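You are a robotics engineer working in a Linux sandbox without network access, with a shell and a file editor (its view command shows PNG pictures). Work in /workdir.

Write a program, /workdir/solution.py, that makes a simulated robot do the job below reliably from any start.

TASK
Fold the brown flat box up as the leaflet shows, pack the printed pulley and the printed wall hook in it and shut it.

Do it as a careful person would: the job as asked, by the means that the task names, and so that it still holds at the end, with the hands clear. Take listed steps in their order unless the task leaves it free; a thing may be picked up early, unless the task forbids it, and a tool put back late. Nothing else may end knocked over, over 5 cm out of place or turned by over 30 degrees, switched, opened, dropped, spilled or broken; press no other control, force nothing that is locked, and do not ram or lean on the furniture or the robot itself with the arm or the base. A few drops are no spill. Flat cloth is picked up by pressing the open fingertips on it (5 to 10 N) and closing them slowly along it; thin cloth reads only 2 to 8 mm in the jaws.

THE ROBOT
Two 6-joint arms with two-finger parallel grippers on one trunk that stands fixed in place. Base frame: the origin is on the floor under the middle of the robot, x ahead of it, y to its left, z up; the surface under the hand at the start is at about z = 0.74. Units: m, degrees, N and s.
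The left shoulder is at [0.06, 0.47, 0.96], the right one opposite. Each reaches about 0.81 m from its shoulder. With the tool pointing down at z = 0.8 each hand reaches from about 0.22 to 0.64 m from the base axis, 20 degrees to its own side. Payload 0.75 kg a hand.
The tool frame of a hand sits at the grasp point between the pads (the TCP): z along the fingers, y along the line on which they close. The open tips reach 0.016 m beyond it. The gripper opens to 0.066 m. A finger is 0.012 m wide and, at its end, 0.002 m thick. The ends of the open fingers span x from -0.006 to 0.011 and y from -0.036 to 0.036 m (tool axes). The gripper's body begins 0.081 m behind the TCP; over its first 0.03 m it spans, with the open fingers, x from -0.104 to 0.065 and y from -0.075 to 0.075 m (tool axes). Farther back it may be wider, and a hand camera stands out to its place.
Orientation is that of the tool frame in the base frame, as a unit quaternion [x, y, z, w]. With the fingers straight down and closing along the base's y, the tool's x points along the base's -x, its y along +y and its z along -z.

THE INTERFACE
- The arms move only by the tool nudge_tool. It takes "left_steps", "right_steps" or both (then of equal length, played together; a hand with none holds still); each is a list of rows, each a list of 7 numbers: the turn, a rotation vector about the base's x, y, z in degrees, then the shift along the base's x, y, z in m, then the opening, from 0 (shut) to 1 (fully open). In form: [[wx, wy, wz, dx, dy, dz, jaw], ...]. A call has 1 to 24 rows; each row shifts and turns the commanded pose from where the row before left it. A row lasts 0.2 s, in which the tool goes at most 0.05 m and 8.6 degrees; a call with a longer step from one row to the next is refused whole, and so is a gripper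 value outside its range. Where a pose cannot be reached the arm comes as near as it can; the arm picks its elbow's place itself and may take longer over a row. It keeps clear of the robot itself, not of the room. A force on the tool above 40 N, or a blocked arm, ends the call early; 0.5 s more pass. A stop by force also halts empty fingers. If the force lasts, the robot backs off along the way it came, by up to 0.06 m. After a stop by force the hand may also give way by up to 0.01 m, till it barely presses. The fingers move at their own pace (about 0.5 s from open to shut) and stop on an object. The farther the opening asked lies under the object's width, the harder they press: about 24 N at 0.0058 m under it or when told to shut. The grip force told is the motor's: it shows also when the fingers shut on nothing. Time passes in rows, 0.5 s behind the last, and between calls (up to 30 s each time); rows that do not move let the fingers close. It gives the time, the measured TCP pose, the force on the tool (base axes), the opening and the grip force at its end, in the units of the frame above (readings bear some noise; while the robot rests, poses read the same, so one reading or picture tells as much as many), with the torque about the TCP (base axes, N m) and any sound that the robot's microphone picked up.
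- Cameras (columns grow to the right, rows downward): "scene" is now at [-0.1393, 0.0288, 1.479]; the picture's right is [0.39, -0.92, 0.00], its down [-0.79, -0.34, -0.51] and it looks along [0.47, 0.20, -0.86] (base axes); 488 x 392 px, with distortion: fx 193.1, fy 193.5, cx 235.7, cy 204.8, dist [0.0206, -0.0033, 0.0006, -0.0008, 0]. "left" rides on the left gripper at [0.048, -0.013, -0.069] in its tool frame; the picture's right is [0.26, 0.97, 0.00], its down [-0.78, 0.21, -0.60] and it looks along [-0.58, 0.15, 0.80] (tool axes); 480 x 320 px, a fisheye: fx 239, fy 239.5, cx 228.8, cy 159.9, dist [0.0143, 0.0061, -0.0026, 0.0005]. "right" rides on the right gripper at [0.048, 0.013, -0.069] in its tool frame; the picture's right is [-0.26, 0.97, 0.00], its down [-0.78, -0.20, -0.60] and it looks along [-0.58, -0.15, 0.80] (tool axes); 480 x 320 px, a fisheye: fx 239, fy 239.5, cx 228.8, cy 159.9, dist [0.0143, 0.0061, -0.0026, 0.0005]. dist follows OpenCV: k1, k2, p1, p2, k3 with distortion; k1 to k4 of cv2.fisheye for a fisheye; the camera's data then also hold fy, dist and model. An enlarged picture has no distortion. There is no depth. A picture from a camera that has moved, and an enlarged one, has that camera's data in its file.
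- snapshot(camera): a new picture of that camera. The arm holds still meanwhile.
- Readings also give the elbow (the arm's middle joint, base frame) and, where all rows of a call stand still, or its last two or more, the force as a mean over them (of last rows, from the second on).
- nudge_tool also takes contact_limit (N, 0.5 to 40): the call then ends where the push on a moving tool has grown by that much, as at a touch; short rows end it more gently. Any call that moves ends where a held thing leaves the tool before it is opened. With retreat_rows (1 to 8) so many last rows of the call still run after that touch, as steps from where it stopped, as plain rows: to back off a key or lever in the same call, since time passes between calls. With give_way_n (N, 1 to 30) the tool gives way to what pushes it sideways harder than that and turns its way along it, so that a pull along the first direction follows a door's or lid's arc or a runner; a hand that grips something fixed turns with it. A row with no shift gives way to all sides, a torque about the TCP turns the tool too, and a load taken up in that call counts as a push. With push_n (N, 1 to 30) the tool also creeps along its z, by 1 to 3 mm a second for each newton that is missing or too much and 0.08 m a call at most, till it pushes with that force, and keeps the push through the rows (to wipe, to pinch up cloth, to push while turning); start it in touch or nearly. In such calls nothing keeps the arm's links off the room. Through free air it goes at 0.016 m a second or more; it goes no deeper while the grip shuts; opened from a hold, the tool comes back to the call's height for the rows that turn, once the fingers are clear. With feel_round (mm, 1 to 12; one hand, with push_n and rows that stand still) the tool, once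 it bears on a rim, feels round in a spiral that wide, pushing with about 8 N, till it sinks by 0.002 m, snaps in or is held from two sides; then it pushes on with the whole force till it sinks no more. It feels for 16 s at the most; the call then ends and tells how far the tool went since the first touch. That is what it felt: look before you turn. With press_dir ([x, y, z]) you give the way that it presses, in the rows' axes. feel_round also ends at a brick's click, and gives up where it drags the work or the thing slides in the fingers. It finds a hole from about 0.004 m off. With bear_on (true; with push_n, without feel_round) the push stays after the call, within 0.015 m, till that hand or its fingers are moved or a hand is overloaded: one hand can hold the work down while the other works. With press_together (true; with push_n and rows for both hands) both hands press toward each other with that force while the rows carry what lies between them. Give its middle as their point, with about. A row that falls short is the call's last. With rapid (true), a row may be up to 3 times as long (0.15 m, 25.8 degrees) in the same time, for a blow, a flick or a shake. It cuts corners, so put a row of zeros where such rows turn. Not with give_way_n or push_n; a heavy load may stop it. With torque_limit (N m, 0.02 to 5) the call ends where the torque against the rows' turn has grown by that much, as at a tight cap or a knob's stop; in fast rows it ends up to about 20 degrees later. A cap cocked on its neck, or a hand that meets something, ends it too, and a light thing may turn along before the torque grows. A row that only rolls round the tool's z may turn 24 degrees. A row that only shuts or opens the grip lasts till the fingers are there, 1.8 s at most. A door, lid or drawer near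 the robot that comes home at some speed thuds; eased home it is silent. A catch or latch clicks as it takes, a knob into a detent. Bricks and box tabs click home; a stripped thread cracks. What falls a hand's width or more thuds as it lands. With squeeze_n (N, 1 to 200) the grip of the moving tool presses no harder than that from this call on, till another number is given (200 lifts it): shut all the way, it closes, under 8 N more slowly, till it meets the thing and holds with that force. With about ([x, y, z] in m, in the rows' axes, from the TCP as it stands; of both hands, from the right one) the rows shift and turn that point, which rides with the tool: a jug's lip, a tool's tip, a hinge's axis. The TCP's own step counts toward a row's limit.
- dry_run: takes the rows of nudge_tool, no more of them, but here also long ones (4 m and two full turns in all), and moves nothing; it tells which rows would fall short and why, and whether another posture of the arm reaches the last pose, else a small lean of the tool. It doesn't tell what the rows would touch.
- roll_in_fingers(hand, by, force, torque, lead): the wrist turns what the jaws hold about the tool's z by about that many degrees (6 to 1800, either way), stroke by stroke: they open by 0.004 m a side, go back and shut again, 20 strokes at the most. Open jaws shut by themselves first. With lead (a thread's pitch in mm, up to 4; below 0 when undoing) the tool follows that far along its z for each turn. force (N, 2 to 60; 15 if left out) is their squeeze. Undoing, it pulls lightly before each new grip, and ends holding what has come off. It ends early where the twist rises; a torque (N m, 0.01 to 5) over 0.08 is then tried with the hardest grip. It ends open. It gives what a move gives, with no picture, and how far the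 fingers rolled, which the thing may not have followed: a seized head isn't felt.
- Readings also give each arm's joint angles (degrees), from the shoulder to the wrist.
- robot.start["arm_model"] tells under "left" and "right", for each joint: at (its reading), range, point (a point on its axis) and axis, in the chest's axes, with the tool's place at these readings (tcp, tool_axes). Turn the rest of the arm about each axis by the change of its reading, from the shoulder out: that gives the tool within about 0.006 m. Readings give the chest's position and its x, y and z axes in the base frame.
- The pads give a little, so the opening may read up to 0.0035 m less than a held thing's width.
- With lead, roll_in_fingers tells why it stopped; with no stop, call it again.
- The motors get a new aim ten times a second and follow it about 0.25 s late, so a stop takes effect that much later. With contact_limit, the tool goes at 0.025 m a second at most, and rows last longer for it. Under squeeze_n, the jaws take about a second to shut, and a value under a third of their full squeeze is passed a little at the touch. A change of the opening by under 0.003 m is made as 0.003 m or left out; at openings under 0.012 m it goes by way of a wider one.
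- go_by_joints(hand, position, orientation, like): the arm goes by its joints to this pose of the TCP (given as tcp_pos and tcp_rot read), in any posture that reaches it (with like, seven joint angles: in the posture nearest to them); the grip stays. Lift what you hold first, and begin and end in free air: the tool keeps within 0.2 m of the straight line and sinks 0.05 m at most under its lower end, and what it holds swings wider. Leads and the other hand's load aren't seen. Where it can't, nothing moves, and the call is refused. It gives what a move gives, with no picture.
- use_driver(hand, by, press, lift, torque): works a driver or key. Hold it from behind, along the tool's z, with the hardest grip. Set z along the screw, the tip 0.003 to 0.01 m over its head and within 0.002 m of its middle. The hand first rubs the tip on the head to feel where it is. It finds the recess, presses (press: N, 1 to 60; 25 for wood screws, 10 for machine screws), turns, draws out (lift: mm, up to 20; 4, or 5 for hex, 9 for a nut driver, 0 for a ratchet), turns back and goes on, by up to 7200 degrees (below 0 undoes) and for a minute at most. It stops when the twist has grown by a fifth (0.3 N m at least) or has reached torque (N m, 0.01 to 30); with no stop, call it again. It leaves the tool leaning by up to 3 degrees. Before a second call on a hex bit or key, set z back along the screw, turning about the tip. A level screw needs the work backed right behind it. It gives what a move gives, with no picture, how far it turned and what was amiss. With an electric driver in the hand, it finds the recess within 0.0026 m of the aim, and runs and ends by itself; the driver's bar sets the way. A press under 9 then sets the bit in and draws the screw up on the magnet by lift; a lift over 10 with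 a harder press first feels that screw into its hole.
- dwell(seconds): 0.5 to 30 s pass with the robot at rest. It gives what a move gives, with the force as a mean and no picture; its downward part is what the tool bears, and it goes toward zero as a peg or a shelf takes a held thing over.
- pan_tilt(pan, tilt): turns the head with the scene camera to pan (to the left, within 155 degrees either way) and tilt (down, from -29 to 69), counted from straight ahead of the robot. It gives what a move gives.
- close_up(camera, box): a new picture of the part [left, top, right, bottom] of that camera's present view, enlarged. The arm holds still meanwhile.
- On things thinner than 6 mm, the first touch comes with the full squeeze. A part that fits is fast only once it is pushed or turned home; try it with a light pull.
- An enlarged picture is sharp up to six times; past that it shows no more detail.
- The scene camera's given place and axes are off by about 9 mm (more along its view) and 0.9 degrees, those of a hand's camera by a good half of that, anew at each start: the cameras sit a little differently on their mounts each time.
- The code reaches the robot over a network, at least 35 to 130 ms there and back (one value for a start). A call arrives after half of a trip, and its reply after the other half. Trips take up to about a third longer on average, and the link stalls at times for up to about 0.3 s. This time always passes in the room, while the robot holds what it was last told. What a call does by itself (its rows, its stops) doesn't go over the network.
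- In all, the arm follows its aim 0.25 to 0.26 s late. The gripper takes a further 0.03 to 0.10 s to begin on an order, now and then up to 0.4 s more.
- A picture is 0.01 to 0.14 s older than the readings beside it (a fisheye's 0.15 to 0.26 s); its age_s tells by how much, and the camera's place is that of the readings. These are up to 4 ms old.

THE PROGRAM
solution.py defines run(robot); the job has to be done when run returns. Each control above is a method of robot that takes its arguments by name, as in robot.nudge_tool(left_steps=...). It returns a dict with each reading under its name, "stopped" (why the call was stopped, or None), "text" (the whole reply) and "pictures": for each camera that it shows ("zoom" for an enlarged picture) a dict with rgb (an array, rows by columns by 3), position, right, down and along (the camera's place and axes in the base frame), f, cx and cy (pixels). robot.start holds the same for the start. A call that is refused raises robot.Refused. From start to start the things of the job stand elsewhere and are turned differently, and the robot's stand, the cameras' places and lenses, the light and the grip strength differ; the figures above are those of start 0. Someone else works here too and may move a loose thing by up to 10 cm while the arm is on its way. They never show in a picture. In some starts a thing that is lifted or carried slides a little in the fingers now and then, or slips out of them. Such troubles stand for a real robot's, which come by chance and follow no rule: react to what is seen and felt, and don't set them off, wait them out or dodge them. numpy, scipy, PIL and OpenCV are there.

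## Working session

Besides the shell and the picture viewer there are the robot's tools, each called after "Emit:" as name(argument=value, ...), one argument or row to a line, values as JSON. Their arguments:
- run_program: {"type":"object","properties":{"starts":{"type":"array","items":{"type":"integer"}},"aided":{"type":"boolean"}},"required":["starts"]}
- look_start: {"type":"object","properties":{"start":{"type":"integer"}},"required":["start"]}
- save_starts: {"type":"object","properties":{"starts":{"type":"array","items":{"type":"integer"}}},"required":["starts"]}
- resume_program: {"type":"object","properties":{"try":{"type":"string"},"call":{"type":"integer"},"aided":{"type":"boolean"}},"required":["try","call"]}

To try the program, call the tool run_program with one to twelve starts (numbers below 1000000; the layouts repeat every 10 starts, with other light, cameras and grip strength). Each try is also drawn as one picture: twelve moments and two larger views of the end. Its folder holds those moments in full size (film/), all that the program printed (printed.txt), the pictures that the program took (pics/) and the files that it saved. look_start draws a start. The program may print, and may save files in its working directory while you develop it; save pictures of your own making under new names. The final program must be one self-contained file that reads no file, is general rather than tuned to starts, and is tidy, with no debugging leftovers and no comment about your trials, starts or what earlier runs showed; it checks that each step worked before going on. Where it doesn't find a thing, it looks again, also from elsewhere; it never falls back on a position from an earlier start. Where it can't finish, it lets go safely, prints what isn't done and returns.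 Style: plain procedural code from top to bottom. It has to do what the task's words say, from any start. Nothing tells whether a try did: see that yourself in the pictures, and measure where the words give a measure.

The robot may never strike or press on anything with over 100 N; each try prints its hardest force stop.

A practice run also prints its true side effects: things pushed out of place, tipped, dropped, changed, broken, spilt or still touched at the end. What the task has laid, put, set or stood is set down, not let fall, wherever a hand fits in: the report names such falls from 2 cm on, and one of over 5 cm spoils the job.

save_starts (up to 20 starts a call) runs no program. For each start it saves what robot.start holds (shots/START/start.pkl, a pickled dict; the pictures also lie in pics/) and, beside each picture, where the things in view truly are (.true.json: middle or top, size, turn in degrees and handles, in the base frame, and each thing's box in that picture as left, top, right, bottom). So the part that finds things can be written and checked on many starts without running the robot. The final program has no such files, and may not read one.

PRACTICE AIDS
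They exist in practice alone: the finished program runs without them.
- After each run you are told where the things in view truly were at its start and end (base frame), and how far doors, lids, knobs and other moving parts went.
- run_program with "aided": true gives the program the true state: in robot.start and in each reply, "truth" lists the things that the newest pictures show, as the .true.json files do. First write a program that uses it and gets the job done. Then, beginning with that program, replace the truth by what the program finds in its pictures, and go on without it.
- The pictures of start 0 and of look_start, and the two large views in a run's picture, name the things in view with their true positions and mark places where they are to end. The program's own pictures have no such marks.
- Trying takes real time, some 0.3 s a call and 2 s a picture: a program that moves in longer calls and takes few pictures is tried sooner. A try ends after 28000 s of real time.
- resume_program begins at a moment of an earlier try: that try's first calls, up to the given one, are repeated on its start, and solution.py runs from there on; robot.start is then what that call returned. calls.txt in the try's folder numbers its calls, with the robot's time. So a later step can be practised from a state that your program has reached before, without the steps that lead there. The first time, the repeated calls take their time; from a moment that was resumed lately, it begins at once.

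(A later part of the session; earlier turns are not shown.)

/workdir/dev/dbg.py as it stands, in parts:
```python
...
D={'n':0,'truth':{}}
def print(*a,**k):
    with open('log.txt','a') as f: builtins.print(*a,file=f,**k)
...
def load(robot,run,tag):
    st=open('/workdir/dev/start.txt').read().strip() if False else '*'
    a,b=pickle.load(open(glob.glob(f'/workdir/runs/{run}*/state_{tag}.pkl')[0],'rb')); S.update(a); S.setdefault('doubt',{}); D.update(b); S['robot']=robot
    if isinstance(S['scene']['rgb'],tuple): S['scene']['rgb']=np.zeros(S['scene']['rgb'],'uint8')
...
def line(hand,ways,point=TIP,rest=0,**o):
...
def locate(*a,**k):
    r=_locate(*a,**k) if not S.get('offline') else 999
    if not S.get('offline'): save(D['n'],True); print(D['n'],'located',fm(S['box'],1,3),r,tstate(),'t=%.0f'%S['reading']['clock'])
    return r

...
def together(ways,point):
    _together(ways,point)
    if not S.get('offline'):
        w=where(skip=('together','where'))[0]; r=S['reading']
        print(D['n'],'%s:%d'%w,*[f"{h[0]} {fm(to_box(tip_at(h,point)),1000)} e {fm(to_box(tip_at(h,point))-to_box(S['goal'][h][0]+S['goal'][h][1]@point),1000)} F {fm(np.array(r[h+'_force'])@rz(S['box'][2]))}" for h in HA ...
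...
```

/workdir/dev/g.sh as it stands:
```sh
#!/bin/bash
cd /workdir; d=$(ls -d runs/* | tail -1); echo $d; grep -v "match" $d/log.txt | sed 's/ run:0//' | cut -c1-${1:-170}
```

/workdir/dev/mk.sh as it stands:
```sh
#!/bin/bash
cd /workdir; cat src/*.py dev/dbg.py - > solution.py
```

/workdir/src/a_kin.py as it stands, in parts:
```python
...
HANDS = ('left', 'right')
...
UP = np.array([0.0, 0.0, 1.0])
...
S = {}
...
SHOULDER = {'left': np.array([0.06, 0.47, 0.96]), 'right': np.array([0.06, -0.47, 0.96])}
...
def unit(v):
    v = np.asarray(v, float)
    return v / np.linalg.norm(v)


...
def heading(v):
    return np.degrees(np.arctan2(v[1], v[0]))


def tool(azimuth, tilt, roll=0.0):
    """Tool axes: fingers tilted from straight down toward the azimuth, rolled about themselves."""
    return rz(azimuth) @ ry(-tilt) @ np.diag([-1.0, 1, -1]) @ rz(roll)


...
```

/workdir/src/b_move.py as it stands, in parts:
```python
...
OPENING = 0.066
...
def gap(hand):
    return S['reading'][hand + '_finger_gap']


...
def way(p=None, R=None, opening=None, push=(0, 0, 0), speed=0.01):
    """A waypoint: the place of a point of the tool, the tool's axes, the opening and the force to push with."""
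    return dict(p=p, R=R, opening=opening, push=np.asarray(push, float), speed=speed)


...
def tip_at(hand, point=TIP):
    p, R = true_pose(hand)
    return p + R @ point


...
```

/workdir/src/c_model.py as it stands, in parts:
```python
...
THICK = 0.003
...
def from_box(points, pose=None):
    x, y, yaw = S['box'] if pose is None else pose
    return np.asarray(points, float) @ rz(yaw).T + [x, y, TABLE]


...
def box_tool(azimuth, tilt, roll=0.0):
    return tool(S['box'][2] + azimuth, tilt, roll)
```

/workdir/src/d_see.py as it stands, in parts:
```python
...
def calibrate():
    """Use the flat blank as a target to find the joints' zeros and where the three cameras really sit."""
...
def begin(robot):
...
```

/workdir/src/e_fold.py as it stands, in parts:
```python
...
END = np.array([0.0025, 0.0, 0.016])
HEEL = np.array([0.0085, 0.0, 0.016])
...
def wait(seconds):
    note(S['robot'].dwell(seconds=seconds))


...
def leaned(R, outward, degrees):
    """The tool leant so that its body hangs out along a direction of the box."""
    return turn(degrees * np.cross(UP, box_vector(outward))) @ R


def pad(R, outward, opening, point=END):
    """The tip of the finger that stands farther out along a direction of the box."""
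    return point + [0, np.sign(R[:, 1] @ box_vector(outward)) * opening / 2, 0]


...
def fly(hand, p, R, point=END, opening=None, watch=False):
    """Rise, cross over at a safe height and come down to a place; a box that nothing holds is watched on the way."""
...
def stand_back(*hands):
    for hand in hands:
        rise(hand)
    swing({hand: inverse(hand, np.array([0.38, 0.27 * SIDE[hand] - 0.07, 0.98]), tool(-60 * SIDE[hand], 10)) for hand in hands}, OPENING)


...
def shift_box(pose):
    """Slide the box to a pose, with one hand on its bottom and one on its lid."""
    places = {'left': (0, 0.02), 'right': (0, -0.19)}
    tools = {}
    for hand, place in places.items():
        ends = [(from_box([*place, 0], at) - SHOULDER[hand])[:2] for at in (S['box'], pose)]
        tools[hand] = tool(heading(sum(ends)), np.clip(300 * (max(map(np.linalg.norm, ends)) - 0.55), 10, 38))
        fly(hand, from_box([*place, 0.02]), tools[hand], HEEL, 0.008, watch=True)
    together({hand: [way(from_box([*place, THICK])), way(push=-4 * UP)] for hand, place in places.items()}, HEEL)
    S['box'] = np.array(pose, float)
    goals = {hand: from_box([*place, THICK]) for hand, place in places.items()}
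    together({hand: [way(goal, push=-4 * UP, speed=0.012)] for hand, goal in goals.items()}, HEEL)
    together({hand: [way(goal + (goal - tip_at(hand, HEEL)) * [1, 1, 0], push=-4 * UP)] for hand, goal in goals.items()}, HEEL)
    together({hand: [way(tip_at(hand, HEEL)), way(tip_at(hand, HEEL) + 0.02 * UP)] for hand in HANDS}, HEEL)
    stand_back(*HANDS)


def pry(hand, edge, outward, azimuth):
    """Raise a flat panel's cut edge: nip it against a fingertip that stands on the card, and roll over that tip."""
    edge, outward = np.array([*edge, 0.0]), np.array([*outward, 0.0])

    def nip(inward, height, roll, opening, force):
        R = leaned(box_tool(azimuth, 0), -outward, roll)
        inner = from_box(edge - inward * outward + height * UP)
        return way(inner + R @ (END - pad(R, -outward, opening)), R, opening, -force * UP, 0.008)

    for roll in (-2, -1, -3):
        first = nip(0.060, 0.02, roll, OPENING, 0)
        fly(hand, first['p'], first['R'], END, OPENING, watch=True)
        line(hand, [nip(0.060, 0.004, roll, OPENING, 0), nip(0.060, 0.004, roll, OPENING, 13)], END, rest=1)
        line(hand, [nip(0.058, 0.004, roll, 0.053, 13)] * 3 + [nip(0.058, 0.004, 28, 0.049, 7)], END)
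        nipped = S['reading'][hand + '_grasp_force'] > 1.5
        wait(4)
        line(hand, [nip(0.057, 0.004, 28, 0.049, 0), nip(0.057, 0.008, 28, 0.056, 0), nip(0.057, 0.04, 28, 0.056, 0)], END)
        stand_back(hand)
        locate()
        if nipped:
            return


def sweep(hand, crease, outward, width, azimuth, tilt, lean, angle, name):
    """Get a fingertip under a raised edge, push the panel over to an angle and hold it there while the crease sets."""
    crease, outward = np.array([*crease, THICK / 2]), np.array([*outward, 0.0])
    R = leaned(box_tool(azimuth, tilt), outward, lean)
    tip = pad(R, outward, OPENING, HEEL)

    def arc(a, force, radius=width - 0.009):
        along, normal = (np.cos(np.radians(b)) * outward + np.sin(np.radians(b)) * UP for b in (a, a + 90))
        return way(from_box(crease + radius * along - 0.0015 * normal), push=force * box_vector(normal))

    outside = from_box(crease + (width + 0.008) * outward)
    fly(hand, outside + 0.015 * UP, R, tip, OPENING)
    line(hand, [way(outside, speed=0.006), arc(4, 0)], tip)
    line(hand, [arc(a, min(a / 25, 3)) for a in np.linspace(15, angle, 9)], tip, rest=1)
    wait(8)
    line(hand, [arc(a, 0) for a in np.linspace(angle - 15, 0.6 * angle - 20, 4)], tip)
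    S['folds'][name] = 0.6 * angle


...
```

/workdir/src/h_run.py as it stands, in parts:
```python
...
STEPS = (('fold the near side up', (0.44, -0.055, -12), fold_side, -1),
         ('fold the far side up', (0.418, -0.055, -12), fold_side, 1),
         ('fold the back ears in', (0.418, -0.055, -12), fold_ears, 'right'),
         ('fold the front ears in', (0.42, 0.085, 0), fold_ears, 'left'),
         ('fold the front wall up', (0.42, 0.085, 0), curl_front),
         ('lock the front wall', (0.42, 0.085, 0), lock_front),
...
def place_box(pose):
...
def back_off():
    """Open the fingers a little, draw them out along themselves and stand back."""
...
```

```bash
cd /workdir; for s in 5 9 3; do echo start $s; grep -E "sweep|shift_box|located|Try" runs/075_start$s/log.txt | head -14 | cut -c1-170; done
```

```text
start 5
41 located [0.453 -0.067 -18.911] None box [2 -2 1] -0/0 t=63
50 shift_box:8 l [-2 19 2] e [-2 -1 -1] F [7 -5 13] r [-1 -190 4] e [-1 0 1] F [-2 -2 18] box [2 -2 1] -0/0
51 shift_box:11 l [1 22 2] e [1 2 -1] F [18 -14 -2] r [-3 -191 4] e [-3 -1 1] F [-14 -15 24] box [15 -4 1] -4/0
52 shift_box:12 l [1 22 2] e [3 4 -1] F [5 -1 1] r [-1 -191 4] e [-4 -2 1] F [-18 -17 23] box [16 -3 1] -4/0
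53 shift_box:13 l [1 23 19] e [-1 1 -3] F [9 -7 -8] r [-3 -191 23] e [-1 -1 -1] F [3 3 -8] box [16 -3 2] -4/0
57 located [0.454 -0.059 -16.198] None box [1 -2 2] 0/0 t=87
66 shift_box:8 l [-3 19 2] e [-3 -1 -1] F [6 -5 11] r [0 -189 4] e [0 1 1] F [-3 -5 18] box [2 -2 1] 0/0
67 shift_box:11 l [4 22 2] e [4 2 -1] F [20 -13 -1] r [1 -189 4] e [1 1 1] F [3 4 13] box [16 -2 1] -4/0
68 shift_box:12 l [1 22 2] e [5 4 -1] F [19 -13 -2] r [1 -189 5] e [2 2 2] F [9 9 0] box [16 -2 1] -4/0
69 shift_box:13 l [0 23 18] e [-1 1 -5] F [4 -5 -8] r [0 -188 24] e [-0 1 -0] F [1 1 -10] box [15 -2 2] -4/0
73 located [0.453 -0.058 -15.914] None box [1 -2 2] -0/0 t=104
82 shift_box:8 l [-2 20 2] e [-2 -0 -1] F [-15 9 15] r [-0 -190 4] e [-0 -0 1] F [-3 -5 17] box [1 -2 1] -0/0
83 shift_box:11 l [3 22 2] e [3 2 -1] F [19 -13 -0] r [0 -190 4] e [0 0 1] F [5 4 12] box [15 -2 1] -3/0
84 shift_box:12 l [1 22 2] e [4 5 -1] F [20 -13 -1] r [0 -190 5] e [1 1 2] F [8 7 4] box [15 -2 1] -3/0
start 9
41 located [0.426 -0.054 14.579] None box [-5 1 1] 0/0 t=66
50 shift_box:8 l [-1 20 3] e [-1 0 0] F [-4 11 12] r [-2 -189 2] e [-2 1 -1] F [2 0 16] box [-5 1 1] 0/0
51 shift_box:11 l [-5 13 3] e [-5 -7 0] F [-19 11 12] r [2 -191 2] e [2 -1 -1] F [12 9 -3] box [-7 -8 1] 18/0
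52 shift_box:12 l [-2 16 3] e [-7 -11 0] F [12 -19 4] r [-1 -190 2] e [2 -1 -1] F [11 10 -4] box [-5 -6 1] 17/0
53 shift_box:13 l [-3 18 19] e [-1 2 -5] F [5 -4 -7] r [-0 -190 21] e [1 0 -1] F [-0 0 -10] box [-4 -5 2] 17/0
58 located [0.440 -0.059 4.662] None box [-5 1 2] 0/0 t=92
67 shift_box:8 l [-0 19 3] e [-0 -1 0] F [-8 14 13] r [0 -189 2] e [0 1 -1] F [-4 -2 13] box [-5 1 1] 0/0
68 shift_box:11 l [-5 14 3] e [-5 -6 0] F [-18 11 13] r [2 -191 2] e [2 -1 -1] F [12 7 -3] box [-5 -6 1] 14/0
69 shift_box:12 l [-3 15 3] e [-8 -12 0] F [10 -17 5] r [-1 -191 2] e [1 -1 -1] F [11 8 -4] box [-4 -6 1] 13/0
70 shift_box:13 l [-3 16 19] e [0 1 -4] F [17 -15 -7] r [-1 -190 21] e [-0 0 -2] F [-1 0 -10] box [-4 -5 2] 13/0
75 located [0.440 -0.059 1.001] None box [-5 0 2] -0/0 t=111
84 shift_box:8 l [-0 20 3] e [-0 0 0] F [5 -6 11] r [-1 -190 2] e [-1 0 -1] F [5 1 16] box [-5 0 1] -0/0
85 shift_box:11 l [-4 16 3] e [-4 -4 0] F [-4 -0 6] r [3 -191 2] e [3 -1 -1] F [11 8 -2] box [-5 -5 1] 11/0
86 shift_box:12 l [-3 16 3] e [-7 -8 0] F [-7 0 12] r [0 -190 2] e [3 -1 -1] F [11 7 -2] box [-5 -5 1] 10/0
start 3
41 located [0.467 -0.083 -6.752] None box [-4 -6 1] -0/0 t=64
50 shift_box:8 l [1 20 3] e [1 -0 -0] F [2 -0 9] r [-3 -190 3] e [-3 -0 0] F [-4 -2 19] box [-4 -6 1] -0/0
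51 shift_box:11 l [1 19 3] e [1 -1 0] F [16 -11 -2] r [3 -192 3] e [3 -2 0] F [12 7 -3] box [2 -10 1] 3/0
52 shift_box:12 l [-0 20 3] e [1 -0 0] F [15 -10 -2] r [1 -190 3] e [4 -2 0] F [11 4 -1] box [1 -8 1] 3/0
53 shift_box:13 l [-1 20 22] e [-1 -0 -1] F [14 -14 -9] r [1 -190 23] e [1 0 0] F [-1 -0 -9] box [1 -8 2] 3/0
57 located [0.444 -0.058 -8.528] None box [-4 -6 2] -0/0 t=88
65 sweep:12 r [-128 -44 1] e [-8 1 -2] F [-15 -16 10] g66/0 box [-3 -5 1] -0/0
66 sweep:13 r [-52 -47 27] e [3 -2 -3] F [-6 -8 6] g66/0 box [1 -6 1] 2/0
68 sweep:15 r [-100 -45 34] e [2 -0 -1] F [9 13 -7] g66/0 box [-0 -6 1] 2/0
Trying to fold the near side up: the near side stands at only 9 degrees.
78 located [0.448 -0.059 -6.849] None box [-5 -5 1] -0/0 t=123
87 shift_box:8 l [-3 21 3] e [-3 1 -0] F [1 -1 14] r [2 -192 3] e [2 -2 -0] F [7 2 17] box [-5 -6 1] -0/0
88 shift_box:11 l [2 20 3] e [2 0 0] F [16 -14 1] r [5 -192 3] e [5 -2 0] F [14 6 -1] box [1 -7 1] 3/0
89 shift_box:12 l [0 21 3] e [2 2 -0] F [14 -12 1] r [1 -191 3] e [6 -4 0] F [13 6 -0] box [0 -5 1] 2/0
```

```bash
cd /workdir; dev/mk.sh <<'E'
def shift2(pose,N,drag,opening=0.008,dt=0):
    places = {'left': (0, 0.02), 'right': (0, -0.19)}
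    for hand, place in places.items():
        ends = [(from_box([*place, 0], at) - SHOULDER[hand])[:2] for at in (S['box'], pose)]
        R = tool(heading(sum(ends)), dt+np.clip(300 * (max(map(np.linalg.norm, ends)) - 0.55), 10, 38))
        fly(hand, from_box([*place, 0.02]), R, HEEL, opening)
    together({hand: [way(from_box([*place, THICK])), way(push=-N * UP)] for hand, place in places.items()}, HEEL)
    st={hand: from_box([*place, THICK]) for hand, place in places.items()}
    S['box'] = np.array(pose, float)
    goals = {hand: from_box([*place, THICK]) for hand, place in places.items()}
    together({hand: [way(push=-N*UP+drag*N*unit(goal-st[hand])),way(goal, push=-N * UP+drag*N*unit(goal-st[hand]), speed=0.006)] for hand, goal in goals.items()}, HEEL)
    together({hand: [way(tip_at(hand, HEEL)), way(tip_at(hand, HEEL) + 0.02 * UP)] for hand in HANDS}, HEEL)
    stand_back(*HANDS); locate()
def run(robot):
    load(robot,'075_start5',57)
    for N,drag,d in ((7,0,(-0.015,0,3)),(4,0.5,(-0.015,0,3)),(7,0.5,(0.015,0,-3)),(7,0.5,(-0.015,0,3)),(7,0.5,(0,0.03,0)),(7,0.5,(0,-0.03,0))):
        print('####',N,drag,d)
        try: shift2(S['box']+d,N,drag)
        except Failed as e: print('FAILED',e); back_off(); locate()
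E
```

```text
(no output)
```

Emit:
resume_program(
  try="075_start5",
  call=57,
  aided=true,
)

```text
start 5: the program ran to its end; ended at 190 s after 66 calls; force stops 0; side effects: none; picture: runs/076_start5/film.png
truly, at the start (base frame, m): brown flat box middle [0.454, -0.07, 0.741], turned 161.0 degrees; printed pulley middle [0.663, 0.123, 0.749], turned 110.0 degrees; brown flat box inside top [0.453, -0.071, 0.743], turned 161.0 degrees; printed wall hook middle [0.657, -0.12, 0.749], turned -115.0 degrees; planet gear middle [0.41, 0.772, 0.752], turned 112.0 degrees; planet gear middle [0.385, 0.695, 0.752], turned 101.0 degrees; ring gear middle [0.56, 0.715, 0.748], turned -90.0 degrees; sun gear middle [0.385, 0.535, 0.769], turned -83.0 degrees; gear set base middle [0.535, 0.54, 0.763], turned -90.0 degrees; pin cap middle [0.375, 0.455, 0.746], turned 90.0 degrees; folded teal t-shirt middle [0.392, -0.515, 0.771], turned -89.0 degrees; folded teal t-shirt middle [0.395, -0.511, 0.75], turned -91.0 degrees; pin cap middle [0.375, 0.4, 0.746], turned 90.0 degrees; gear crank middle [0.445, 0.372, 0.754], turned -90.0 degrees
truly, at the end (base frame, m): brown flat box middle [0.459, -0.061, 0.742], turned 164.0 degrees; printed pulley middle [0.663, 0.123, 0.749], turned 110.0 degrees; brown flat box inside top [0.459, -0.063, 0.743], turned 164.0 degrees; printed wall hook middle [0.657, -0.12, 0.749], turned -115.0 degrees; brown flat box lid flap middle [0.382, -0.338, 0.742], turned to 0.8 degrees (shut 90.0, open 0.0); brown flat box lid middle [0.406, -0.25, 0.741], turned to 0.0 degrees (shut 90.0, open 0.0); brown flat box right front ear middle [0.385, 0.066, 0.742], turned to 0.0 degrees (shut 90.0, open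 0.0); brown flat box right lid wing middle [0.314, -0.227, 0.742], turned to 0.4 degrees (shut 90.0, open 0.0); brown flat box left lid wing middle [0.497, -0.279, 0.742], turned to 0.2 degrees (shut 90.0, open 0.0); folded teal t-shirt middle [0.392, -0.515, 0.771], turned -89.0 degrees; brown flat box inner wall middle [0.501, 0.088, 0.742], turned to 0.0 degrees (shut 90.0, open 0.0); folded teal t-shirt middle [0.395, -0.511, 0.75], turned -91.0 degrees; gear crank middle [0.445, 0.372, 0.754], turned -90.0 degrees; brown flat box wall top middle [0.494, 0.062, 0.741], turned to 0.0 degrees (shut 90.0, open 0.0); brown flat box back wall middle [0.432, -0.158, 0.742], turned to -0.0 degrees (shut 90.0, open 0.0); brown flat box front wall middle [0.486, 0.036, 0.741], turned to 0.0 degrees (shut 90.0, open 0.0)
truly, parts that move: brown flat box lid flap turns from 90 (shut) to 0 (open) degrees: 0 at the start, 0 to 0.8 on the way, 0.8 at the end; brown flat box left lid wing turns from 90 (shut) to 0 (open) degrees: 0 at the start, 0 to 0.2 on the way, 0.2 at the end; brown flat box lid turns from 90 (shut) to 0 (open) degrees: 0 at the start, 0 to 0 on the way, 0 at the end; brown flat box right lid wing turns from 90 (shut) to 0 (open) degrees: 0 at the start, 0 to 0.4 on the way, 0.4 at the end; brown flat box right front ear turns from 90 (shut) to 0 (open) degrees: -0 at the start, -0 to -0 on the way, 0 at the end; brown flat box right side turns from 90 (shut) to 0 (open) degrees: 0 at the start, 0 to 0.2 on the way, 0.2 at the end; brown flat box wall top turns from 90 (shut) to 0 (open) degrees: -0 at the start, -0 to -0 on the way, 0 at the end; brown flat box inner wall turns from 90 (shut) to 0 (open) degrees: 0 at the start, 0 to 0 on the way, 0 at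 the end
```

```bash
cd /workdir; dev/g.sh 150 | grep -v "rise\|:12 l"
```

```text
runs/076_start5
#### 7 0 (-0.015, 0, 3)
62 shift2:6 l [-3 19 1] e [-3 -1 -2] F [0 -2 18] r [0 -190 4] e [0 0 1] F [0 -1 22] box [2 -2 1] 0/0
63 shift2:10 l [5 24 2] e [5 4 -1] F [21 -13 2] r [3 -187 4] e [3 3 1] F [12 11 3] box [13 2 1] -2/0
64 shift2:11 l [5 24 19] e [0 0 -3] F [18 -14 -8] r [2 -186 24] e [-1 0 -1] F [-3 -2 -10] box [12 0 1] -2/0
68 located [0.450 -0.059 -15.748] None box [1 -2 1] 1/0 t=104
#### 4 0.5 (-0.015, 0, 3)
73 shift2:6 l [-1 19 2] e [-1 -1 -1] F [3 -1 10] r [-0 -190 4] e [-0 -0 1] F [-6 -6 20] box [1 -2 1] 1/0
74 shift2:10 l [2 21 2] e [2 1 -1] F [20 -12 0] r [1 -188 5] e [1 2 2] F [12 10 0] box [11 0 1] -2/0
75 shift2:11 l [3 22 19] e [1 1 -3] F [16 -14 -8] r [1 -188 24] e [-0 0 -1] F [-1 -3 -9] box [10 -0 2] -2/0
79 located [0.444 -0.059 -14.946] None box [1 -2 2] -0/0 t=120
#### 7 0.5 (0.015, 0, -3)
84 shift2:6 l [-1 20 2] e [-1 0 -1] F [-4 4 16] r [-0 -190 4] e [-0 0 1] F [-2 -3 22] box [1 -2 1] -0/0
85 shift2:10 l [-1 20 1] e [-1 0 -2] F [-23 10 16] r [2 -190 4] e [2 -0 1] F [-11 -16 20] box [-1 -3 1] 2/0
86 shift2:11 l [-1 20 19] e [-0 -0 -3] F [21 -13 -8] r [2 -191 24] e [0 -0 -0] F [-1 -1 -9] box [0 -2 2] 2/0
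90 located [0.458 -0.059 -16.733] None box [1 -2 2] 1/0 t=138
#### 7 0.5 (-0.015, 0, 3)
95 shift2:6 l [-2 20 1] e [-2 -0 -2] F [-0 -0 18] r [-0 -191 4] e [-0 -1 1] F [-3 -6 22] box [1 -2 1] 1/0
96 shift2:10 l [1 22 2] e [1 2 -1] F [21 -12 5] r [0 -189 5] e [0 1 2] F [11 11 7] box [9 0 1] -1/0
97 shift2:11 l [1 23 19] e [0 1 -3] F [16 -13 -8] r [1 -188 24] e [1 1 -0] F [-1 -1 -9] box [9 0 2] -1/0
101 located [0.451 -0.059 -15.677] None box [2 -2 2] 1/0 t=154
#### 7 0.5 (0, 0.03, 0)
106 shift2:6 l [-1 20 1] e [-1 -0 -2] F [-11 7 16] r [-0 -190 4] e [-0 0 1] F [-3 -6 23] box [2 -2 1] 1/0
107 shift2:10 l [-0 20 2] e [-0 0 -1] F [17 -15 5] r [4 -192 5] e [4 -2 2] F [-5 -18 19] box [5 -5 1] 1/0
108 shift2:11 l [-1 19 19] e [-1 -1 -2] F [14 -8 -8] r [5 -191 23] e [0 0 -1] F [-2 -3 -9] box [5 -4 2] 1/0
112 located [0.453 -0.032 -15.045] None box [1 -2 2] 0/0 t=172
#### 7 0.5 (0, -0.03, 0)
117 shift2:6 l [-2 19 2] e [-2 -1 -1] F [-5 2 16] r [-1 -190 4] e [-1 0 1] F [-1 -0 20] box [1 -2 1] 0/0
118 shift2:10 l [1 22 2] e [1 2 -1] F [-16 16 16] r [-0 -189 4] e [-0 1 1] F [7 14 6] box [5 3 1] -1/0
119 shift2:11 l [-1 24 17] e [-2 2 -5] F [10 -9 -8] r [-1 -188 24] e [-1 1 -1] F [-2 -3 -8] box [5 3 2] -1/0
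123 located [0.458 -0.059 -15.902] None box [2 -2 2] -0/0 t=190
```

```bash
cd /workdir; dev/mk.sh <<'E'
def shift2(pose,N,drag,opening=0.008,dt=0,n=3):
    places = {'left': (0, 0.02), 'right': (0, -0.19)}
    for hand, place in places.items():
        ends = [(from_box([*place, 0], at) - SHOULDER[hand])[:2] for at in (S['box'], pose)]
        R = tool(heading(sum(ends)), dt+np.clip(300 * (max(map(np.linalg.norm, ends)) - 0.55), 10, 38))
        fly(hand, from_box([*place, 0.02]), R, HEEL, opening)
    together({hand: [way(from_box([*place, THICK])), way(push=-N * UP)] for hand, place in places.items()}, HEEL)
    p0=S['box']
    for t in np.arange(1,n+1)/n:
        st={hand: from_box([*place, THICK]) for hand, place in places.items()}
        S['box'] = p0+t*(np.array(pose, float)-p0)
        goals = {hand: from_box([*place, THICK]) for hand, place in places.items()}
        together({hand: [way(goal, push=-N * UP+drag*N*unit(goal-st[hand]), speed=0.006)] for hand, goal in goals.items()}, HEEL)
    together({hand: [way(tip_at(hand, HEEL)), way(tip_at(hand, HEEL) + 0.02 * UP)] for hand in HANDS}, HEEL)
    stand_back(*HANDS); locate()
def run(robot):
    load(robot,'075_start9',41)
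    A=S['box'].copy(); B=np.array((0.44, -0.055, -12))
    for N,drag,d,o in ((4,0,B,0.008),(7,0.5,A,0.008),(7,0.5,B,0.008),(7,0.5,A,0.066),(7,0.5,B,0.066)):
        print('####',N,drag,d,o)
        try: shift2(d,N,drag,o)
        except Failed as e: print('FAILED',e); back_off(); locate()
E
```

```text
(no output)
```

Emit:
resume_program(
  try="075_start9",
  call=41,
  aided=true,
)

```text
start 9: the program ran to its end; ended at 176 s after 68 calls; force stops 0; side effects: none; picture: runs/077_start9/film.png
truly, at the start (base frame, m): brown flat box middle [0.421, -0.054, 0.741], turned -165.0 degrees; printed pulley middle [0.597, 0.15, 0.749], turned 81.0 degrees; brown flat box inside top [0.422, -0.055, 0.743], turned -165.0 degrees; printed wall hook middle [0.649, -0.184, 0.749], turned -116.0 degrees; brown flat box inner wall middle [0.382, 0.096, 0.741], turned to 0.0 degrees (shut 90.0, open 0.0); brown flat box wall top middle [0.389, 0.07, 0.741], turned to -0.0 degrees (shut 90.0, open 0.0); brown flat box front wall middle [0.396, 0.044, 0.741], turned to -0.0 degrees (shut 90.0, open 0.0); brown flat box right front ear middle [0.293, 0.019, 0.741], turned to -0.0 degrees (shut 90.0, open 0.0); brown flat box left front ear middle [0.498, 0.072, 0.741], turned to -0.0 degrees (shut 90.0, open 0.0); brown flat box right side middle [0.319, -0.08, 0.741], turned to -0.0 degrees (shut 90.0, open 0.0); folded teal t-shirt middle [0.392, -0.515, 0.771], turned -89.0 degrees; brown flat box left side middle [0.524, -0.027, 0.741], turned to -0.0 degrees (shut 90.0, open 0.0); pin cap middle [0.375, 0.345, 0.746], turned 90.0 degrees; folded teal t-shirt middle [0.395, -0.511, 0.75], turned -91.0 degrees; gear crank middle [0.445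, 0.372, 0.754], turned -90.0 degrees; brown flat box back wall middle [0.447, -0.151, 0.741], turned to -0.0 degrees (shut 90.0, open 0.0)
truly, at the end (base frame, m): brown flat box middle [0.439, -0.058, 0.741], turned -176.0 degrees; printed pulley middle [0.597, 0.15, 0.749], turned 81.0 degrees; brown flat box inside top [0.439, -0.06, 0.743], turned -176.0 degrees; printed wall hook middle [0.649, -0.184, 0.749], turned -116.0 degrees; brown flat box right lid wing middle [0.359, -0.264, 0.742], turned to 0.6 degrees (shut 90.0, open 0.0); brown flat box lid flap middle [0.461, -0.344, 0.742], turned to 0.8 degrees (shut 90.0, open 0.0); brown flat box lid middle [0.454, -0.254, 0.741], turned to 0.0 degrees (shut 90.0, open 0.0); brown flat box inner wall middle [0.427, 0.097, 0.742], turned to -0.0 degrees (shut 90.0, open 0.0); folded teal t-shirt middle [0.392, -0.515, 0.771], turned -89.0 degrees; pin cap middle [0.375, 0.345, 0.746], turned 90.0 degrees; brown flat box wall top middle [0.429, 0.07, 0.742], turned to -0.0 degrees (shut 90.0, open 0.0); folded teal t-shirt middle [0.395, -0.511, 0.75], turned -91.0 degrees; brown flat box front wall middle [0.431, 0.042, 0.742], turned to 0.1 degrees (shut 90.0, open 0.0); brown flat box right front ear middle [0.326, 0.036, 0.742], turned to 0.1 degrees (shut 90.0, open 0.0); brown flat box right back ear middle [0.342, -0.166, 0.742], turned to 0.3 degrees (shut 90.0, open 0.0); gear crank middle [0.445, 0.372, 0.754], turned -90.0 degrees
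truly, parts that move: brown flat box inner wall turns from 90 (shut) to 0 (open) degrees: 0 at the start, 0 to 0 on the way, -0 at the end; brown flat box wall top turns from 90 (shut) to 0 (open) degrees: -0 at the start, -0 to -0 on the way, -0 at the end; brown flat box front wall turns from 90 (shut) to 0 (open) degrees: -0 at the start, -0 to 0.2 on the way, 0.1 at the end; brown flat box right front ear turns from 90 (shut) to 0 (open) degrees: -0 at the start, -0 to 0.1 on the way, 0.1 at the end; brown flat box left front ear turns from 90 (shut) to 0 (open) degrees: -0 at the start, -0 to -0 on the way, 0 at the end; brown flat box right side turns from 90 (shut) to 0 (open) degrees: -0 at the start, -0 to 0.2 on the way, 0.2 at the end; brown flat box left side turns from 90 (shut) to 0 (open) degrees: -0 at the start, -0 to 0.3 on the way, 0.3 at the end; brown flat box back wall turns from 90 (shut) to 0 (open) degrees: -0 at the start, -0 to -0 on the way, -0 at the end
```

```bash
cd /workdir; dev/g.sh 150 | grep -v "rise\|:13 l"
```

```text
runs/077_start9
#### 4 0 [  0.44   -0.055 -12.   ] 0.008
46 shift2:6 l [-2 20 3] e [-2 -0 -0] F [3 -8 15] r [-1 -190 1] e [-1 0 -2] F [6 2 15] box [-5 1 1] 0/0
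47 shift2:12 l [-6 17 3] e [-6 -3 0] F [-14 17 12] r [2 -192 2] e [2 -2 -1] F [15 4 -3] box [-7 -2 1] 6/0
48 shift2:12 l [-8 15 3] e [-8 -5 0] F [-15 13 12] r [3 -192 2] e [3 -2 -1] F [14 5 -3] box [-7 -5 1] 13/0
49 shift2:12 l [-6 13 3] e [-6 -7 0] F [-19 12 12] r [2 -192 2] e [2 -2 -1] F [11 8 -3] box [-6 -6 1] 18/0
55 located [0.439 -0.060 5.982] None box [-5 1 2] 0/0 t=93
#### 7 0.5 [ 0.4263 -0.0538 14.5791] 0.008
60 shift2:6 l [-0 21 3] e [-0 1 0] F [3 -5 19] r [-1 -190 2] e [-1 -0 -1] F [2 1 18] box [-5 -0 1] 0/0
61 shift2:12 l [3 21 3] e [3 1 -0] F [13 -17 6] r [-0 -190 1] e [-0 0 -2] F [-19 -8 18] box [-1 0 1] -1/0
62 shift2:12 l [6 21 3] e [6 1 -0] F [13 -17 7] r [-0 -190 1] e [-0 -0 -2] F [-20 -8 18] box [2 -1 1] -2/0
63 shift2:12 l [6 22 3] e [6 2 0] F [11 -18 5] r [0 -190 2] e [0 0 -1] F [-20 -7 17] box [4 1 1] -3/0
68 located [0.435 -0.053 11.959] None box [-5 1 2] 0/0 t=113
#### 7 0.5 [  0.44   -0.055 -12.   ] 0.008
73 shift2:6 l [-0 20 3] e [-0 -0 -0] F [2 -1 18] r [-1 -190 2] e [-1 0 -1] F [2 -1 20] box [-4 0 1] 0/0
74 shift2:12 l [-2 17 3] e [-2 -3 0] F [-15 16 16] r [1 -192 2] e [1 -2 -1] F [18 4 3] box [-4 -3 1] 5/0
75 shift2:12 l [-1 16 3] e [-1 -4 0] F [-18 14 16] r [2 -192 2] e [2 -2 -1] F [17 6 4] box [-3 -5 1] 10/0
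76 shift2:12 l [-0 16 3] e [-0 -4 0] F [-20 12 16] r [3 -192 2] e [3 -2 -1] F [14 7 4] box [-1 -5 1] 15/0
82 located [0.443 -0.060 2.900] None box [-5 0 2] 0/0 t=134
#### 7 0.5 [ 0.4263 -0.0538 14.5791] 0.066
87 shift2:6 l [1 20 3] e [1 -0 -0] F [-3 5 17] r [-3 -192 2] e [-3 -2 -1] F [-8 -5 19] box [-5 0 1] 0/0
88 shift2:12 l [5 22 3] e [5 2 0] F [15 -18 5] r [-2 -190 2] e [-2 -0 -1] F [-22 -7 20] box [2 2 1] -2/0
89 shift2:12 l [8 23 3] e [8 3 0] F [15 -18 5] r [-2 -190 2] e [-2 -0 -1] F [-21 -8 18] box [6 2 1] -4/0
90 shift2:12 l [9 23 3] e [9 3 0] F [12 -17 5] r [-1 -190 2] e [-1 0 -1] F [-21 -8 18] box [11 2 1] -5/0
95 located [0.442 -0.049 9.959] None box [-4 1 2] 0/0 t=154
#### 7 0.5 [  0.44   -0.055 -12.   ] 0.066
100 shift2:6 l [-2 21 3] e [-2 1 -0] F [-0 0 19] r [-1 -190 1] e [-1 0 -2] F [1 0 18] box [-4 1 1] 0/0
101 shift2:12 l [-2 17 3] e [-2 -3 0] F [-14 18 16] r [2 -192 2] e [2 -2 -1] F [17 5 4] box [-3 -3 1] 5/0
102 shift2:12 l [-2 17 3] e [-2 -3 -0] F [-17 14 14] r [2 -192 2] e [2 -2 -1] F [17 6 4] box [-2 -3 1] 11/0
103 shift2:12 l [-1 16 3] e [-1 -4 0] F [-18 14 15] r [2 -192 2] e [2 -2 -1] F [15 7 4] box [-0 -3 1] 16/0
109 located [0.444 -0.058 4.421] None box [-5 0 1] -0/0 t=176
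```

```bash
cd /workdir; python3 - <<'E'
s=open('src/e_fold.py').read()
s=s.replace('''    """Slide the box to a pose, with one hand on its bottom and one on its lid."""
    places = {'left': (0, 0.02), 'right': (0, -0.19)}
''','''    """Slide the box to a pose, with a hand on each end of it."""
    places = {'left': (0, 0.04 if S['folds'].get('front') else 0.15), 'right': (0, -0.25)}
''')
s=s.replace('''    together({hand: [way(from_box([*place, THICK])), way(push=-4 * UP)] for hand, place in places.items()}, HEEL)
    S['box'] = np.array(pose, float)
    goals = {hand: from_box([*place, THICK]) for hand, place in places.items()}
    together({hand: [way(goal, push=-4 * UP, speed=0.012)] for hand, goal in goals.items()}, HEEL)
    together({hand: [way(goal + (goal - tip_at(hand, HEEL)) * [1, 1, 0], push=-4 * UP)] for hand, goal in goals.items()}, HEEL)
''','''    together({hand: [way(from_box([*place, THICK])), way(push=-5 * UP)] for hand, place in places.items()}, HEEL)
    ways = {}
    for hand, place in places.items():
        start, goal = from_box([*place, THICK]), from_box([*place, THICK], pose)
        drag = (goal - start) / max(np.linalg.norm(goal - start), 0.008)
        ways[hand] = [way(goal + 0.003 * drag, push=3 * drag - 5 * UP)]
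    together(ways, HEEL)
    S['box'] = np.array(pose, float)
''')
old=s[s.index('def pry('):s.index('def sweep(')]
new='''def pry(hand, edge, outward, azimuth):
    """Raise a flat panel's cut edge: nip it against a fingertip that stands on the card, and roll over that tip."""
    edge, outward = np.array([*edge, 0.0]), np.array([*outward, 0.0])

    def nip(finger, inward, height, roll, opening, force):
        R = leaned(box_tool(azimuth, 0), -outward, roll)
        tip = from_box(edge - inward * outward + height * UP)
        return way(tip + R @ (END - pad(R, finger * outward, opening)), R, opening, -force * UP, 0.006)

    first = nip(1, -0.008, 0.02, -6, OPENING, 0)
    fly(hand, first['p'], first['R'], END, OPENING, watch=True)
    line(hand, [nip(1, inward, 0, -6, OPENING, force) for inward, force in ((-0.008, 0), (-0.008, 3), (0.004, 3), (0.004, 10))], END)
    # The outer finger stands on the table against the edge. Roll bit by bit till the inner one bears on the card.
    opening = OPENING
    for roll in (-3.5, -1.5, 0.5, 2.5):
        line(hand, [nip(1, 0.004, 0, roll, opening, 10)] * 2 + [nip(1, 0.004, 0, roll, opening - 0.0035, 10)], END, rest=1)
        opening -= 0.0035
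        if S['reading'][hand + '_grasp_force'] > 3:
            break
    inward = gap(hand) + 0.003
    line(hand, [nip(-1, inward, THICK, roll, opening - 0.0035, 10)] * 2 + [nip(-1, inward, THICK, 28, opening - 0.0035, 6)], END)
    nipped = S['reading'][hand + '_grasp_force'] > 1.5
    wait(4)
    line(hand, [nip(-1, inward, height, 28, wide, 0) for height, wide in ((THICK, opening), (0.008, OPENING), (0.04, OPENING))], END)
    stand_back(hand)
    locate()
    return nipped


'''
s=s.replace(old,new)
open('src/e_fold.py','w').write(s)
E
dev/mk.sh <<'E'
def run(robot):
    begin(robot); calibrate(); D['ang']='sN'
    place_box(STEPS[0][1]); pry('right', (-0.129, -0.055), (-1, 0), 90); D['ang']='sF'
    place_box(STEPS[1][1]); pry('right', (0.129, -0.055), (1, 0), 90); D['ang']='T I'
    place_box(STEPS[4][1]); pry('left', (0, 0.178), (0, 1), 0)
E
```

```text
(no output)
```

Emit:
run_program(
  starts=[5,9,4],
  aided=true,
)

```text
start 5: the program crashed; ended at 94 s after 63 calls; force stops 1, the hardest at 40 N; side effects: print box is still touched; picture: runs/078_start5/film.png
truly, at the start (base frame, m): brown flat box middle [0.454, -0.07, 0.741], turned 161.0 degrees; printed pulley middle [0.663, 0.123, 0.749], turned 110.0 degrees; brown flat box inside top [0.453, -0.071, 0.743], turned 161.0 degrees; printed wall hook middle [0.657, -0.12, 0.749], turned -115.0 degrees; planet gear middle [0.41, 0.772, 0.752], turned 112.0 degrees; planet gear middle [0.385, 0.695, 0.752], turned 101.0 degrees; ring gear middle [0.56, 0.715, 0.748], turned -90.0 degrees; sun gear middle [0.385, 0.535, 0.769], turned -83.0 degrees; gear set base middle [0.535, 0.54, 0.763], turned -90.0 degrees; pin cap middle [0.375, 0.455, 0.746], turned 90.0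 degrees; folded teal t-shirt middle [0.392, -0.515, 0.771], turned -89.0 degrees; folded teal t-shirt middle [0.395, -0.511, 0.75], turned -91.0 degrees; pin cap middle [0.375, 0.4, 0.746], turned 90.0 degrees; gear crank middle [0.445, 0.372, 0.754], turned -90.0 degrees
truly, at the end (base frame, m): brown flat box middle [0.452, -0.057, 0.741], turned 167.0 degrees; printed pulley middle [0.663, 0.123, 0.749], turned 110.0 degrees; brown flat box inside top [0.452, -0.058, 0.743], turned 167.0 degrees; printed wall hook middle [0.657, -0.12, 0.749], turned -115.0 degrees; brown flat box right back ear middle [0.327, -0.13, 0.742], turned to 0.2 degrees (shut 90.0, open 0.0); brown flat box right side middle [0.35, -0.033, 0.742], turned to 0.2 degrees (shut 90.0, open 0.0); brown flat box back wall middle [0.429, -0.155, 0.742], turned to 0.1 degrees (shut 90.0, open 0.0); brown flat box right lid wing middle [0.314, -0.229, 0.742], turned to 0.2 degrees (shut 90.0, open 0.0); brown flat box right front ear middle [0.373, 0.067, 0.742], turned to 0.0 degrees (shut 90.0, open 0.0); brown flat box lid middle [0.408, -0.248, 0.742], turned to -0.1 degrees (shut 90.0, open 0.0); brown flat box front wall middle [0.475, 0.041, 0.742], turned to 0.4 degrees (shut 90.0, open 0.0); brown flat box wall top middle [0.482, 0.068, 0.742], turned to -0.1 degrees (shut 90.0, open 0.0); brown flat box left back ear middle [0.532, -0.178, 0.742], turned to 0.1 degrees (shut 90.0, open 0.0); brown flat box left side middle [0.555, -0.081, 0.742], turned to 0.1 degrees (shut 90.0, open 0.0); brown flat box inner wall middle [0.488, 0.094, 0.742], turned to 0.1 degrees (shut 90.0, open 0.0); brown flat box left lid wing middle [0.5, -0.273, 0.742], turned to 0.1 degrees (shut 90.0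, open 0.0)
truly, parts that move: brown flat box lid flap turns from 90 (shut) to 0 (open) degrees: 0 at the start, 0 to 0.4 on the way, 0.4 at the end; brown flat box left lid wing turns from 90 (shut) to 0 (open) degrees: 0 at the start, 0 to 0.1 on the way, 0.1 at the end; brown flat box lid turns from 90 (shut) to 0 (open) degrees: 0 at the start, -0.1 to 0.1 on the way, -0.1 at the end; brown flat box right lid wing turns from 90 (shut) to 0 (open) degrees: 0 at the start, 0 to 0.2 on the way, 0.2 at the end; brown flat box right front ear turns from 90 (shut) to 0 (open) degrees: -0 at the start, -0 to -0 on the way, 0 at the end; brown flat box right side turns from 90 (shut) to 0 (open) degrees: 0 at the start, 0 to 0.2 on the way, 0.2 at the end; brown flat box wall top turns from 90 (shut) to 0 (open) degrees: -0 at the start, -0.1 to -0 on the way, -0.1 at the end; brown flat box inner wall turns from 90 (shut) to 0 (open) degrees: 0 at the start, 0 to 0.1 on the way, 0.1 at the end
Traceback (most recent call last):
  File "solution.py", line 1663, in run
    place_box(STEPS[0][1]); pry('right', (-0.129, -0.055), (-1, 0), 90); D['ang']='sF'
                            ~~~^^^^^^^^^^^^^^^^^^^^^^^^^^^^^^^^^^^^^^^^
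  File "solution.py", line 968, in pry
    line(hand, [nip(-1, inward, THICK, roll, opening - 0.0035, 10)] * 2 + [nip(-1, inward, THICK, 28, opening - 0.0035, 6)], END)
    ~~~~^^^^^^^^^^^^^^^^^^^^^^^^^^^^^^^^^^^^^^^^^^^^^^^^^^^^^^^^^^^^^^^^^^^^^^^^^^^^^^^^^^^^^^^^^^^^^^^^^^^^^^^^^^^^^^^^^^^^^^^^^
  File "solution.py", line 1610, in line
    t=_line(hand,ways,point,rest,**o); w=where() or [('run',0)]
  File "solution.py", line 236, in line
    play({hand: line_track(hand, ways, point)}, rest)
    ~~~~^^^^^^^^^^^^^^^^^^^^^^^^^^^^^^^^^^^^^^^^^^^^^
  File "solution.py", line 190, in play
    raise Failed('a move ended early: ' + trouble)
<run_path>.Failed: a move ended early: stopped in row 4 (right hand): the force on the tool passed its limit at 40 N (the readings are from after the stop); the commanded pose is now the measured one

start 9: the program crashed; ended at 117 s after 78 calls; force stops 1, the hardest at 40 N; side effects: print box is still touched; picture: runs/078_start9/film.png
truly, at the start (base frame, m): brown flat box middle [0.421, -0.054, 0.741], turned -165.0 degrees; printed pulley middle [0.597, 0.15, 0.749], turned 81.0 degrees; brown flat box inside top [0.422, -0.055, 0.743], turned -165.0 degrees; printed wall hook middle [0.649, -0.184, 0.749], turned -116.0 degrees; brown flat box inner wall middle [0.382, 0.096, 0.741], turned to 0.0 degrees (shut 90.0, open 0.0); brown flat box wall top middle [0.389, 0.07, 0.741], turned to -0.0 degrees (shut 90.0, open 0.0); brown flat box front wall middle [0.396, 0.044, 0.741], turned to -0.0 degrees (shut 90.0, open 0.0); brown flat box right front ear middle [0.293, 0.019, 0.741], turned to -0.0 degrees (shut 90.0, open 0.0); brown flat box left front ear middle [0.498, 0.072, 0.741],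 turned to -0.0 degrees (shut 90.0, open 0.0); brown flat box right side middle [0.319, -0.08, 0.741], turned to -0.0 degrees (shut 90.0, open 0.0); folded teal t-shirt middle [0.392, -0.515, 0.771], turned -89.0 degrees; brown flat box left side middle [0.524, -0.027, 0.741], turned to -0.0 degrees (shut 90.0, open 0.0); pin cap middle [0.375, 0.345, 0.746], turned 90.0 degrees; folded teal t-shirt middle [0.395, -0.511, 0.75], turned -91.0 degrees; gear crank middle [0.445, 0.372, 0.754], turned -90.0 degrees; brown flat box back wall middle [0.447, -0.151, 0.741], turned to -0.0 degrees (shut 90.0, open 0.0)
truly, at the end (base frame, m): brown flat box middle [0.444, -0.058, 0.741], turned 169.0 degrees; printed pulley middle [0.597, 0.15, 0.749], turned 81.0 degrees; brown flat box inside top [0.443, -0.059, 0.743], turned 169.0 degrees; printed wall hook middle [0.649, -0.184, 0.749], turned -116.0 degrees; brown flat box right back ear middle [0.321, -0.136, 0.742], turned to 0.2 degrees (shut 90.0, open 0.0); brown flat box right side middle [0.34, -0.038, 0.742], turned to 0.2 degrees (shut 90.0, open 0.0); brown flat box back wall middle [0.425, -0.157, 0.741], turned to 0.0 degrees (shut 90.0, open 0.0); brown flat box right lid wing middle [0.313, -0.236, 0.742], turned to 0.2 degrees (shut 90.0, open 0.0); brown flat box right front ear middle [0.359, 0.063, 0.742], turned to 0.3 degrees (shut 90.0, open 0.0); brown flat box lid middle [0.407, -0.25, 0.741], turned to -0.0 degrees (shut 90.0, open 0.0); brown flat box front wall middle [0.462, 0.042, 0.742], turned to 0.2 degrees (shut 90.0, open 0.0); brown flat box wall top middle [0.468, 0.068, 0.742], turned to -0.2 degrees (shut 90.0, open 0.0); brown flat box left back ear middle [0.529, -0.176, 0.742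], turned to 0.0 degrees (shut 90.0, open 0.0); brown flat box left side middle [0.547, -0.077, 0.742], turned to 0.1 degrees (shut 90.0, open 0.0); brown flat box inner wall middle [0.473, 0.095, 0.742], turned to 0.2 degrees (shut 90.0, open 0.0); brown flat box left lid wing middle [0.5, -0.271, 0.742], turned to 0.2 degrees (shut 90.0, open 0.0)
truly, parts that move: brown flat box inner wall turns from 90 (shut) to 0 (open) degrees: 0 at the start, 0 to 0.3 on the way, 0.2 at the end; brown flat box wall top turns from 90 (shut) to 0 (open) degrees: -0 at the start, -0.2 to -0 on the way, -0.2 at the end; brown flat box front wall turns from 90 (shut) to 0 (open) degrees: -0 at the start, -0 to 0.2 on the way, 0.2 at the end; brown flat box right front ear turns from 90 (shut) to 0 (open) degrees: -0 at the start, -0 to 0.3 on the way, 0.3 at the end; brown flat box left front ear turns from 90 (shut) to 0 (open) degrees: -0 at the start, -0 to -0 on the way, 0 at the end; brown flat box right side turns from 90 (shut) to 0 (open) degrees: -0 at the start, -0 to 0.2 on the way, 0.2 at the end; brown flat box left side turns from 90 (shut) to 0 (open) degrees: -0 at the start, -0 to 0.1 on the way, 0.1 at the end; brown flat box back wall turns from 90 (shut) to 0 (open) degrees: -0 at the start, -0.1 to -0 on the way, 0 at the end
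Traceback (most recent call last):
  File "solution.py", line 1663, in run
    place_box(STEPS[0][1]); pry('right', (-0.129, -0.055), (-1, 0), 90); D['ang']='sF'
                            ~~~^^^^^^^^^^^^^^^^^^^^^^^^^^^^^^^^^^^^^^^^
  File "solution.py", line 968, in pry
    line(hand, [nip(-1, inward, THICK, roll, opening - 0.0035, 10)] * 2 + [nip(-1, inward, THICK, 28, opening - 0.0035, 6)], END)
    ~~~~^^^^^^^^^^^^^^^^^^^^^^^^^^^^^^^^^^^^^^^^^^^^^^^^^^^^^^^^^^^^^^^^^^^^^^^^^^^^^^^^^^^^^^^^^^^^^^^^^^^^^^^^^^^^^^^^^^^^^^^^^
  File "solution.py", line 1610, in line
    t=_line(hand,ways,point,rest,**o); w=where() or [('run',0)]
  File "solution.py", line 236, in line
    play({hand: line_track(hand, ways, point)}, rest)
    ~~~~^^^^^^^^^^^^^^^^^^^^^^^^^^^^^^^^^^^^^^^^^^^^^
  File "solution.py", line 190, in play
    raise Failed('a move ended early: ' + trouble)
<run_path>.Failed: a move ended early: stopped in row 4 (right hand): the force on the tool passed its limit at 40 N (the readings are from after the stop); the commanded pose is now the measured one

start 4: the program ran to its end; ended at 209 s after 140 calls; force stops 0; side effects: none; picture: runs/078_start4/film.png
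truly, at the start (base frame, m): brown flat box middle [0.482, 0.033, 0.741], turned 169.0 degrees; printed pulley middle [0.671, 0.122, 0.749], turned 100.0 degrees; brown flat box inside top [0.482, 0.031, 0.743], turned 169.0 degrees; printed wall hook middle [0.617, -0.157, 0.749], turned -114.0 degrees; brown flat box right lid wing middle [0.351, -0.145, 0.741], turned to 0.0 degrees (shut 90.0, open 0.0); planet gear middle [0.385, 0.695, 0.752], turned 101.0 degrees; brown flat box right back ear middle [0.359, -0.046, 0.741], turned to 0.0 degrees (shut 90.0, open 0.0); planet gear middle [0.41, 0.772, 0.752], turned 112.0 degrees; brown flat box lid middle [0.445, -0.16, 0.741], turned to 0.0 degrees (shut 90.0, open 0.0); brown flat box back wall middle [0.463, -0.066, 0.741], turned to -0.0 degrees (shut 90.0, open 0.0); brown flat box lid flap middle [0.428, -0.249, 0.741], turned to 0.0 degrees (shut 90.0, open 0.0); sun gear middle [0.385, 0.535, 0.769], turned -83.0 degrees; brown flat box right side middle [0.378, 0.053, 0.741], turned to -0.0 degrees (shut 90.0, open 0.0); brown flat box left lid wing middle [0.538, -0.181, 0.741], turned to 0.0 degrees (shut 90.0, open 0.0); ring gear middle [0.56, 0.715, 0.748], turned -90.0 degrees; brown flat box left back ear middle [0.567, -0.085, 0.741], turned to 0.0 degrees (shut 90.0, open 0.0)
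truly, at the end (base frame, m): brown flat box middle [0.431, 0.07, 0.742], turned 180.0 degrees; printed pulley middle [0.671, 0.122, 0.749], turned 100.0 degrees; brown flat box inside top [0.431, 0.068, 0.743], turned 180.0 degrees; printed wall hook middle [0.617, -0.157, 0.749], turned -114.0 degrees; brown flat box wall top middle [0.432, 0.198, 0.742], turned to 0.9 degrees (shut 90.0, open 0.0); brown flat box inner wall middle [0.432, 0.225, 0.742], turned to 0.1 degrees (shut 90.0, open 0.0); brown flat box front wall middle [0.432, 0.17, 0.742], turned to -0.0 degrees (shut 90.0, open 0.0); brown flat box right front ear middle [0.326, 0.173, 0.742], turned to 0.1 degrees (shut 90.0, open 0.0); pin cap middle [0.375, 0.345, 0.746], turned 90.0 degrees; brown flat box lid flap middle [0.429, -0.218, 0.742], turned to 0.3 degrees (shut 90.0, open 0.0); brown flat box right side middle [0.325, 0.07, 0.742], turned to 0.2 degrees (shut 90.0, open 0.0); folded teal t-shirt middle [0.392, -0.515, 0.771], turned -89.0 degrees; brown flat box left front ear middle [0.537, 0.171, 0.742], turned to 0.0 degrees (shut 90.0, open 0.0); folded teal t-shirt middle [0.395, -0.511, 0.75], turned -91.0 degrees; gear crank middle [0.445, 0.372, 0.754], turned -90.0 degrees; pin cap middle [0.375, 0.4, 0.746], turned 90.0 degrees
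truly, parts that move: brown flat box right lid wing turns from 90 (shut) to 0 (open) degrees: 0 at the start, 0 to 0.7 on the way, 0.7 at the end; brown flat box right back ear turns from 90 (shut) to 0 (open) degrees: 0 at the start, 0 to 0.2 on the way, 0.2 at the end; brown flat box lid turns from 90 (shut) to 0 (open) degrees: 0 at the start, -0.3 to 0.1 on the way, 0.1 at the end; brown flat box back wall turns from 90 (shut) to 0 (open) degrees: -0 at the start, -0.2 to 0.3 on the way, 0 at the end; brown flat box lid flap turns from 90 (shut) to 0 (open) degrees: 0 at the start, 0 to 0.3 on the way, 0.3 at the end; brown flat box right side turns from 90 (shut) to 0 (open) degrees: -0 at the start, -0 to 0.2 on the way, 0.2 at the end; brown flat box left lid wing turns from 90 (shut) to 0 (open) degrees: 0 at the start, 0 to 0.3 on the way, 0.3 at the end; brown flat box left back ear turns from 90 (shut) to 0 (open) degrees: 0 at the start, 0 to 0.2 on the way, 0.2 at the end
```

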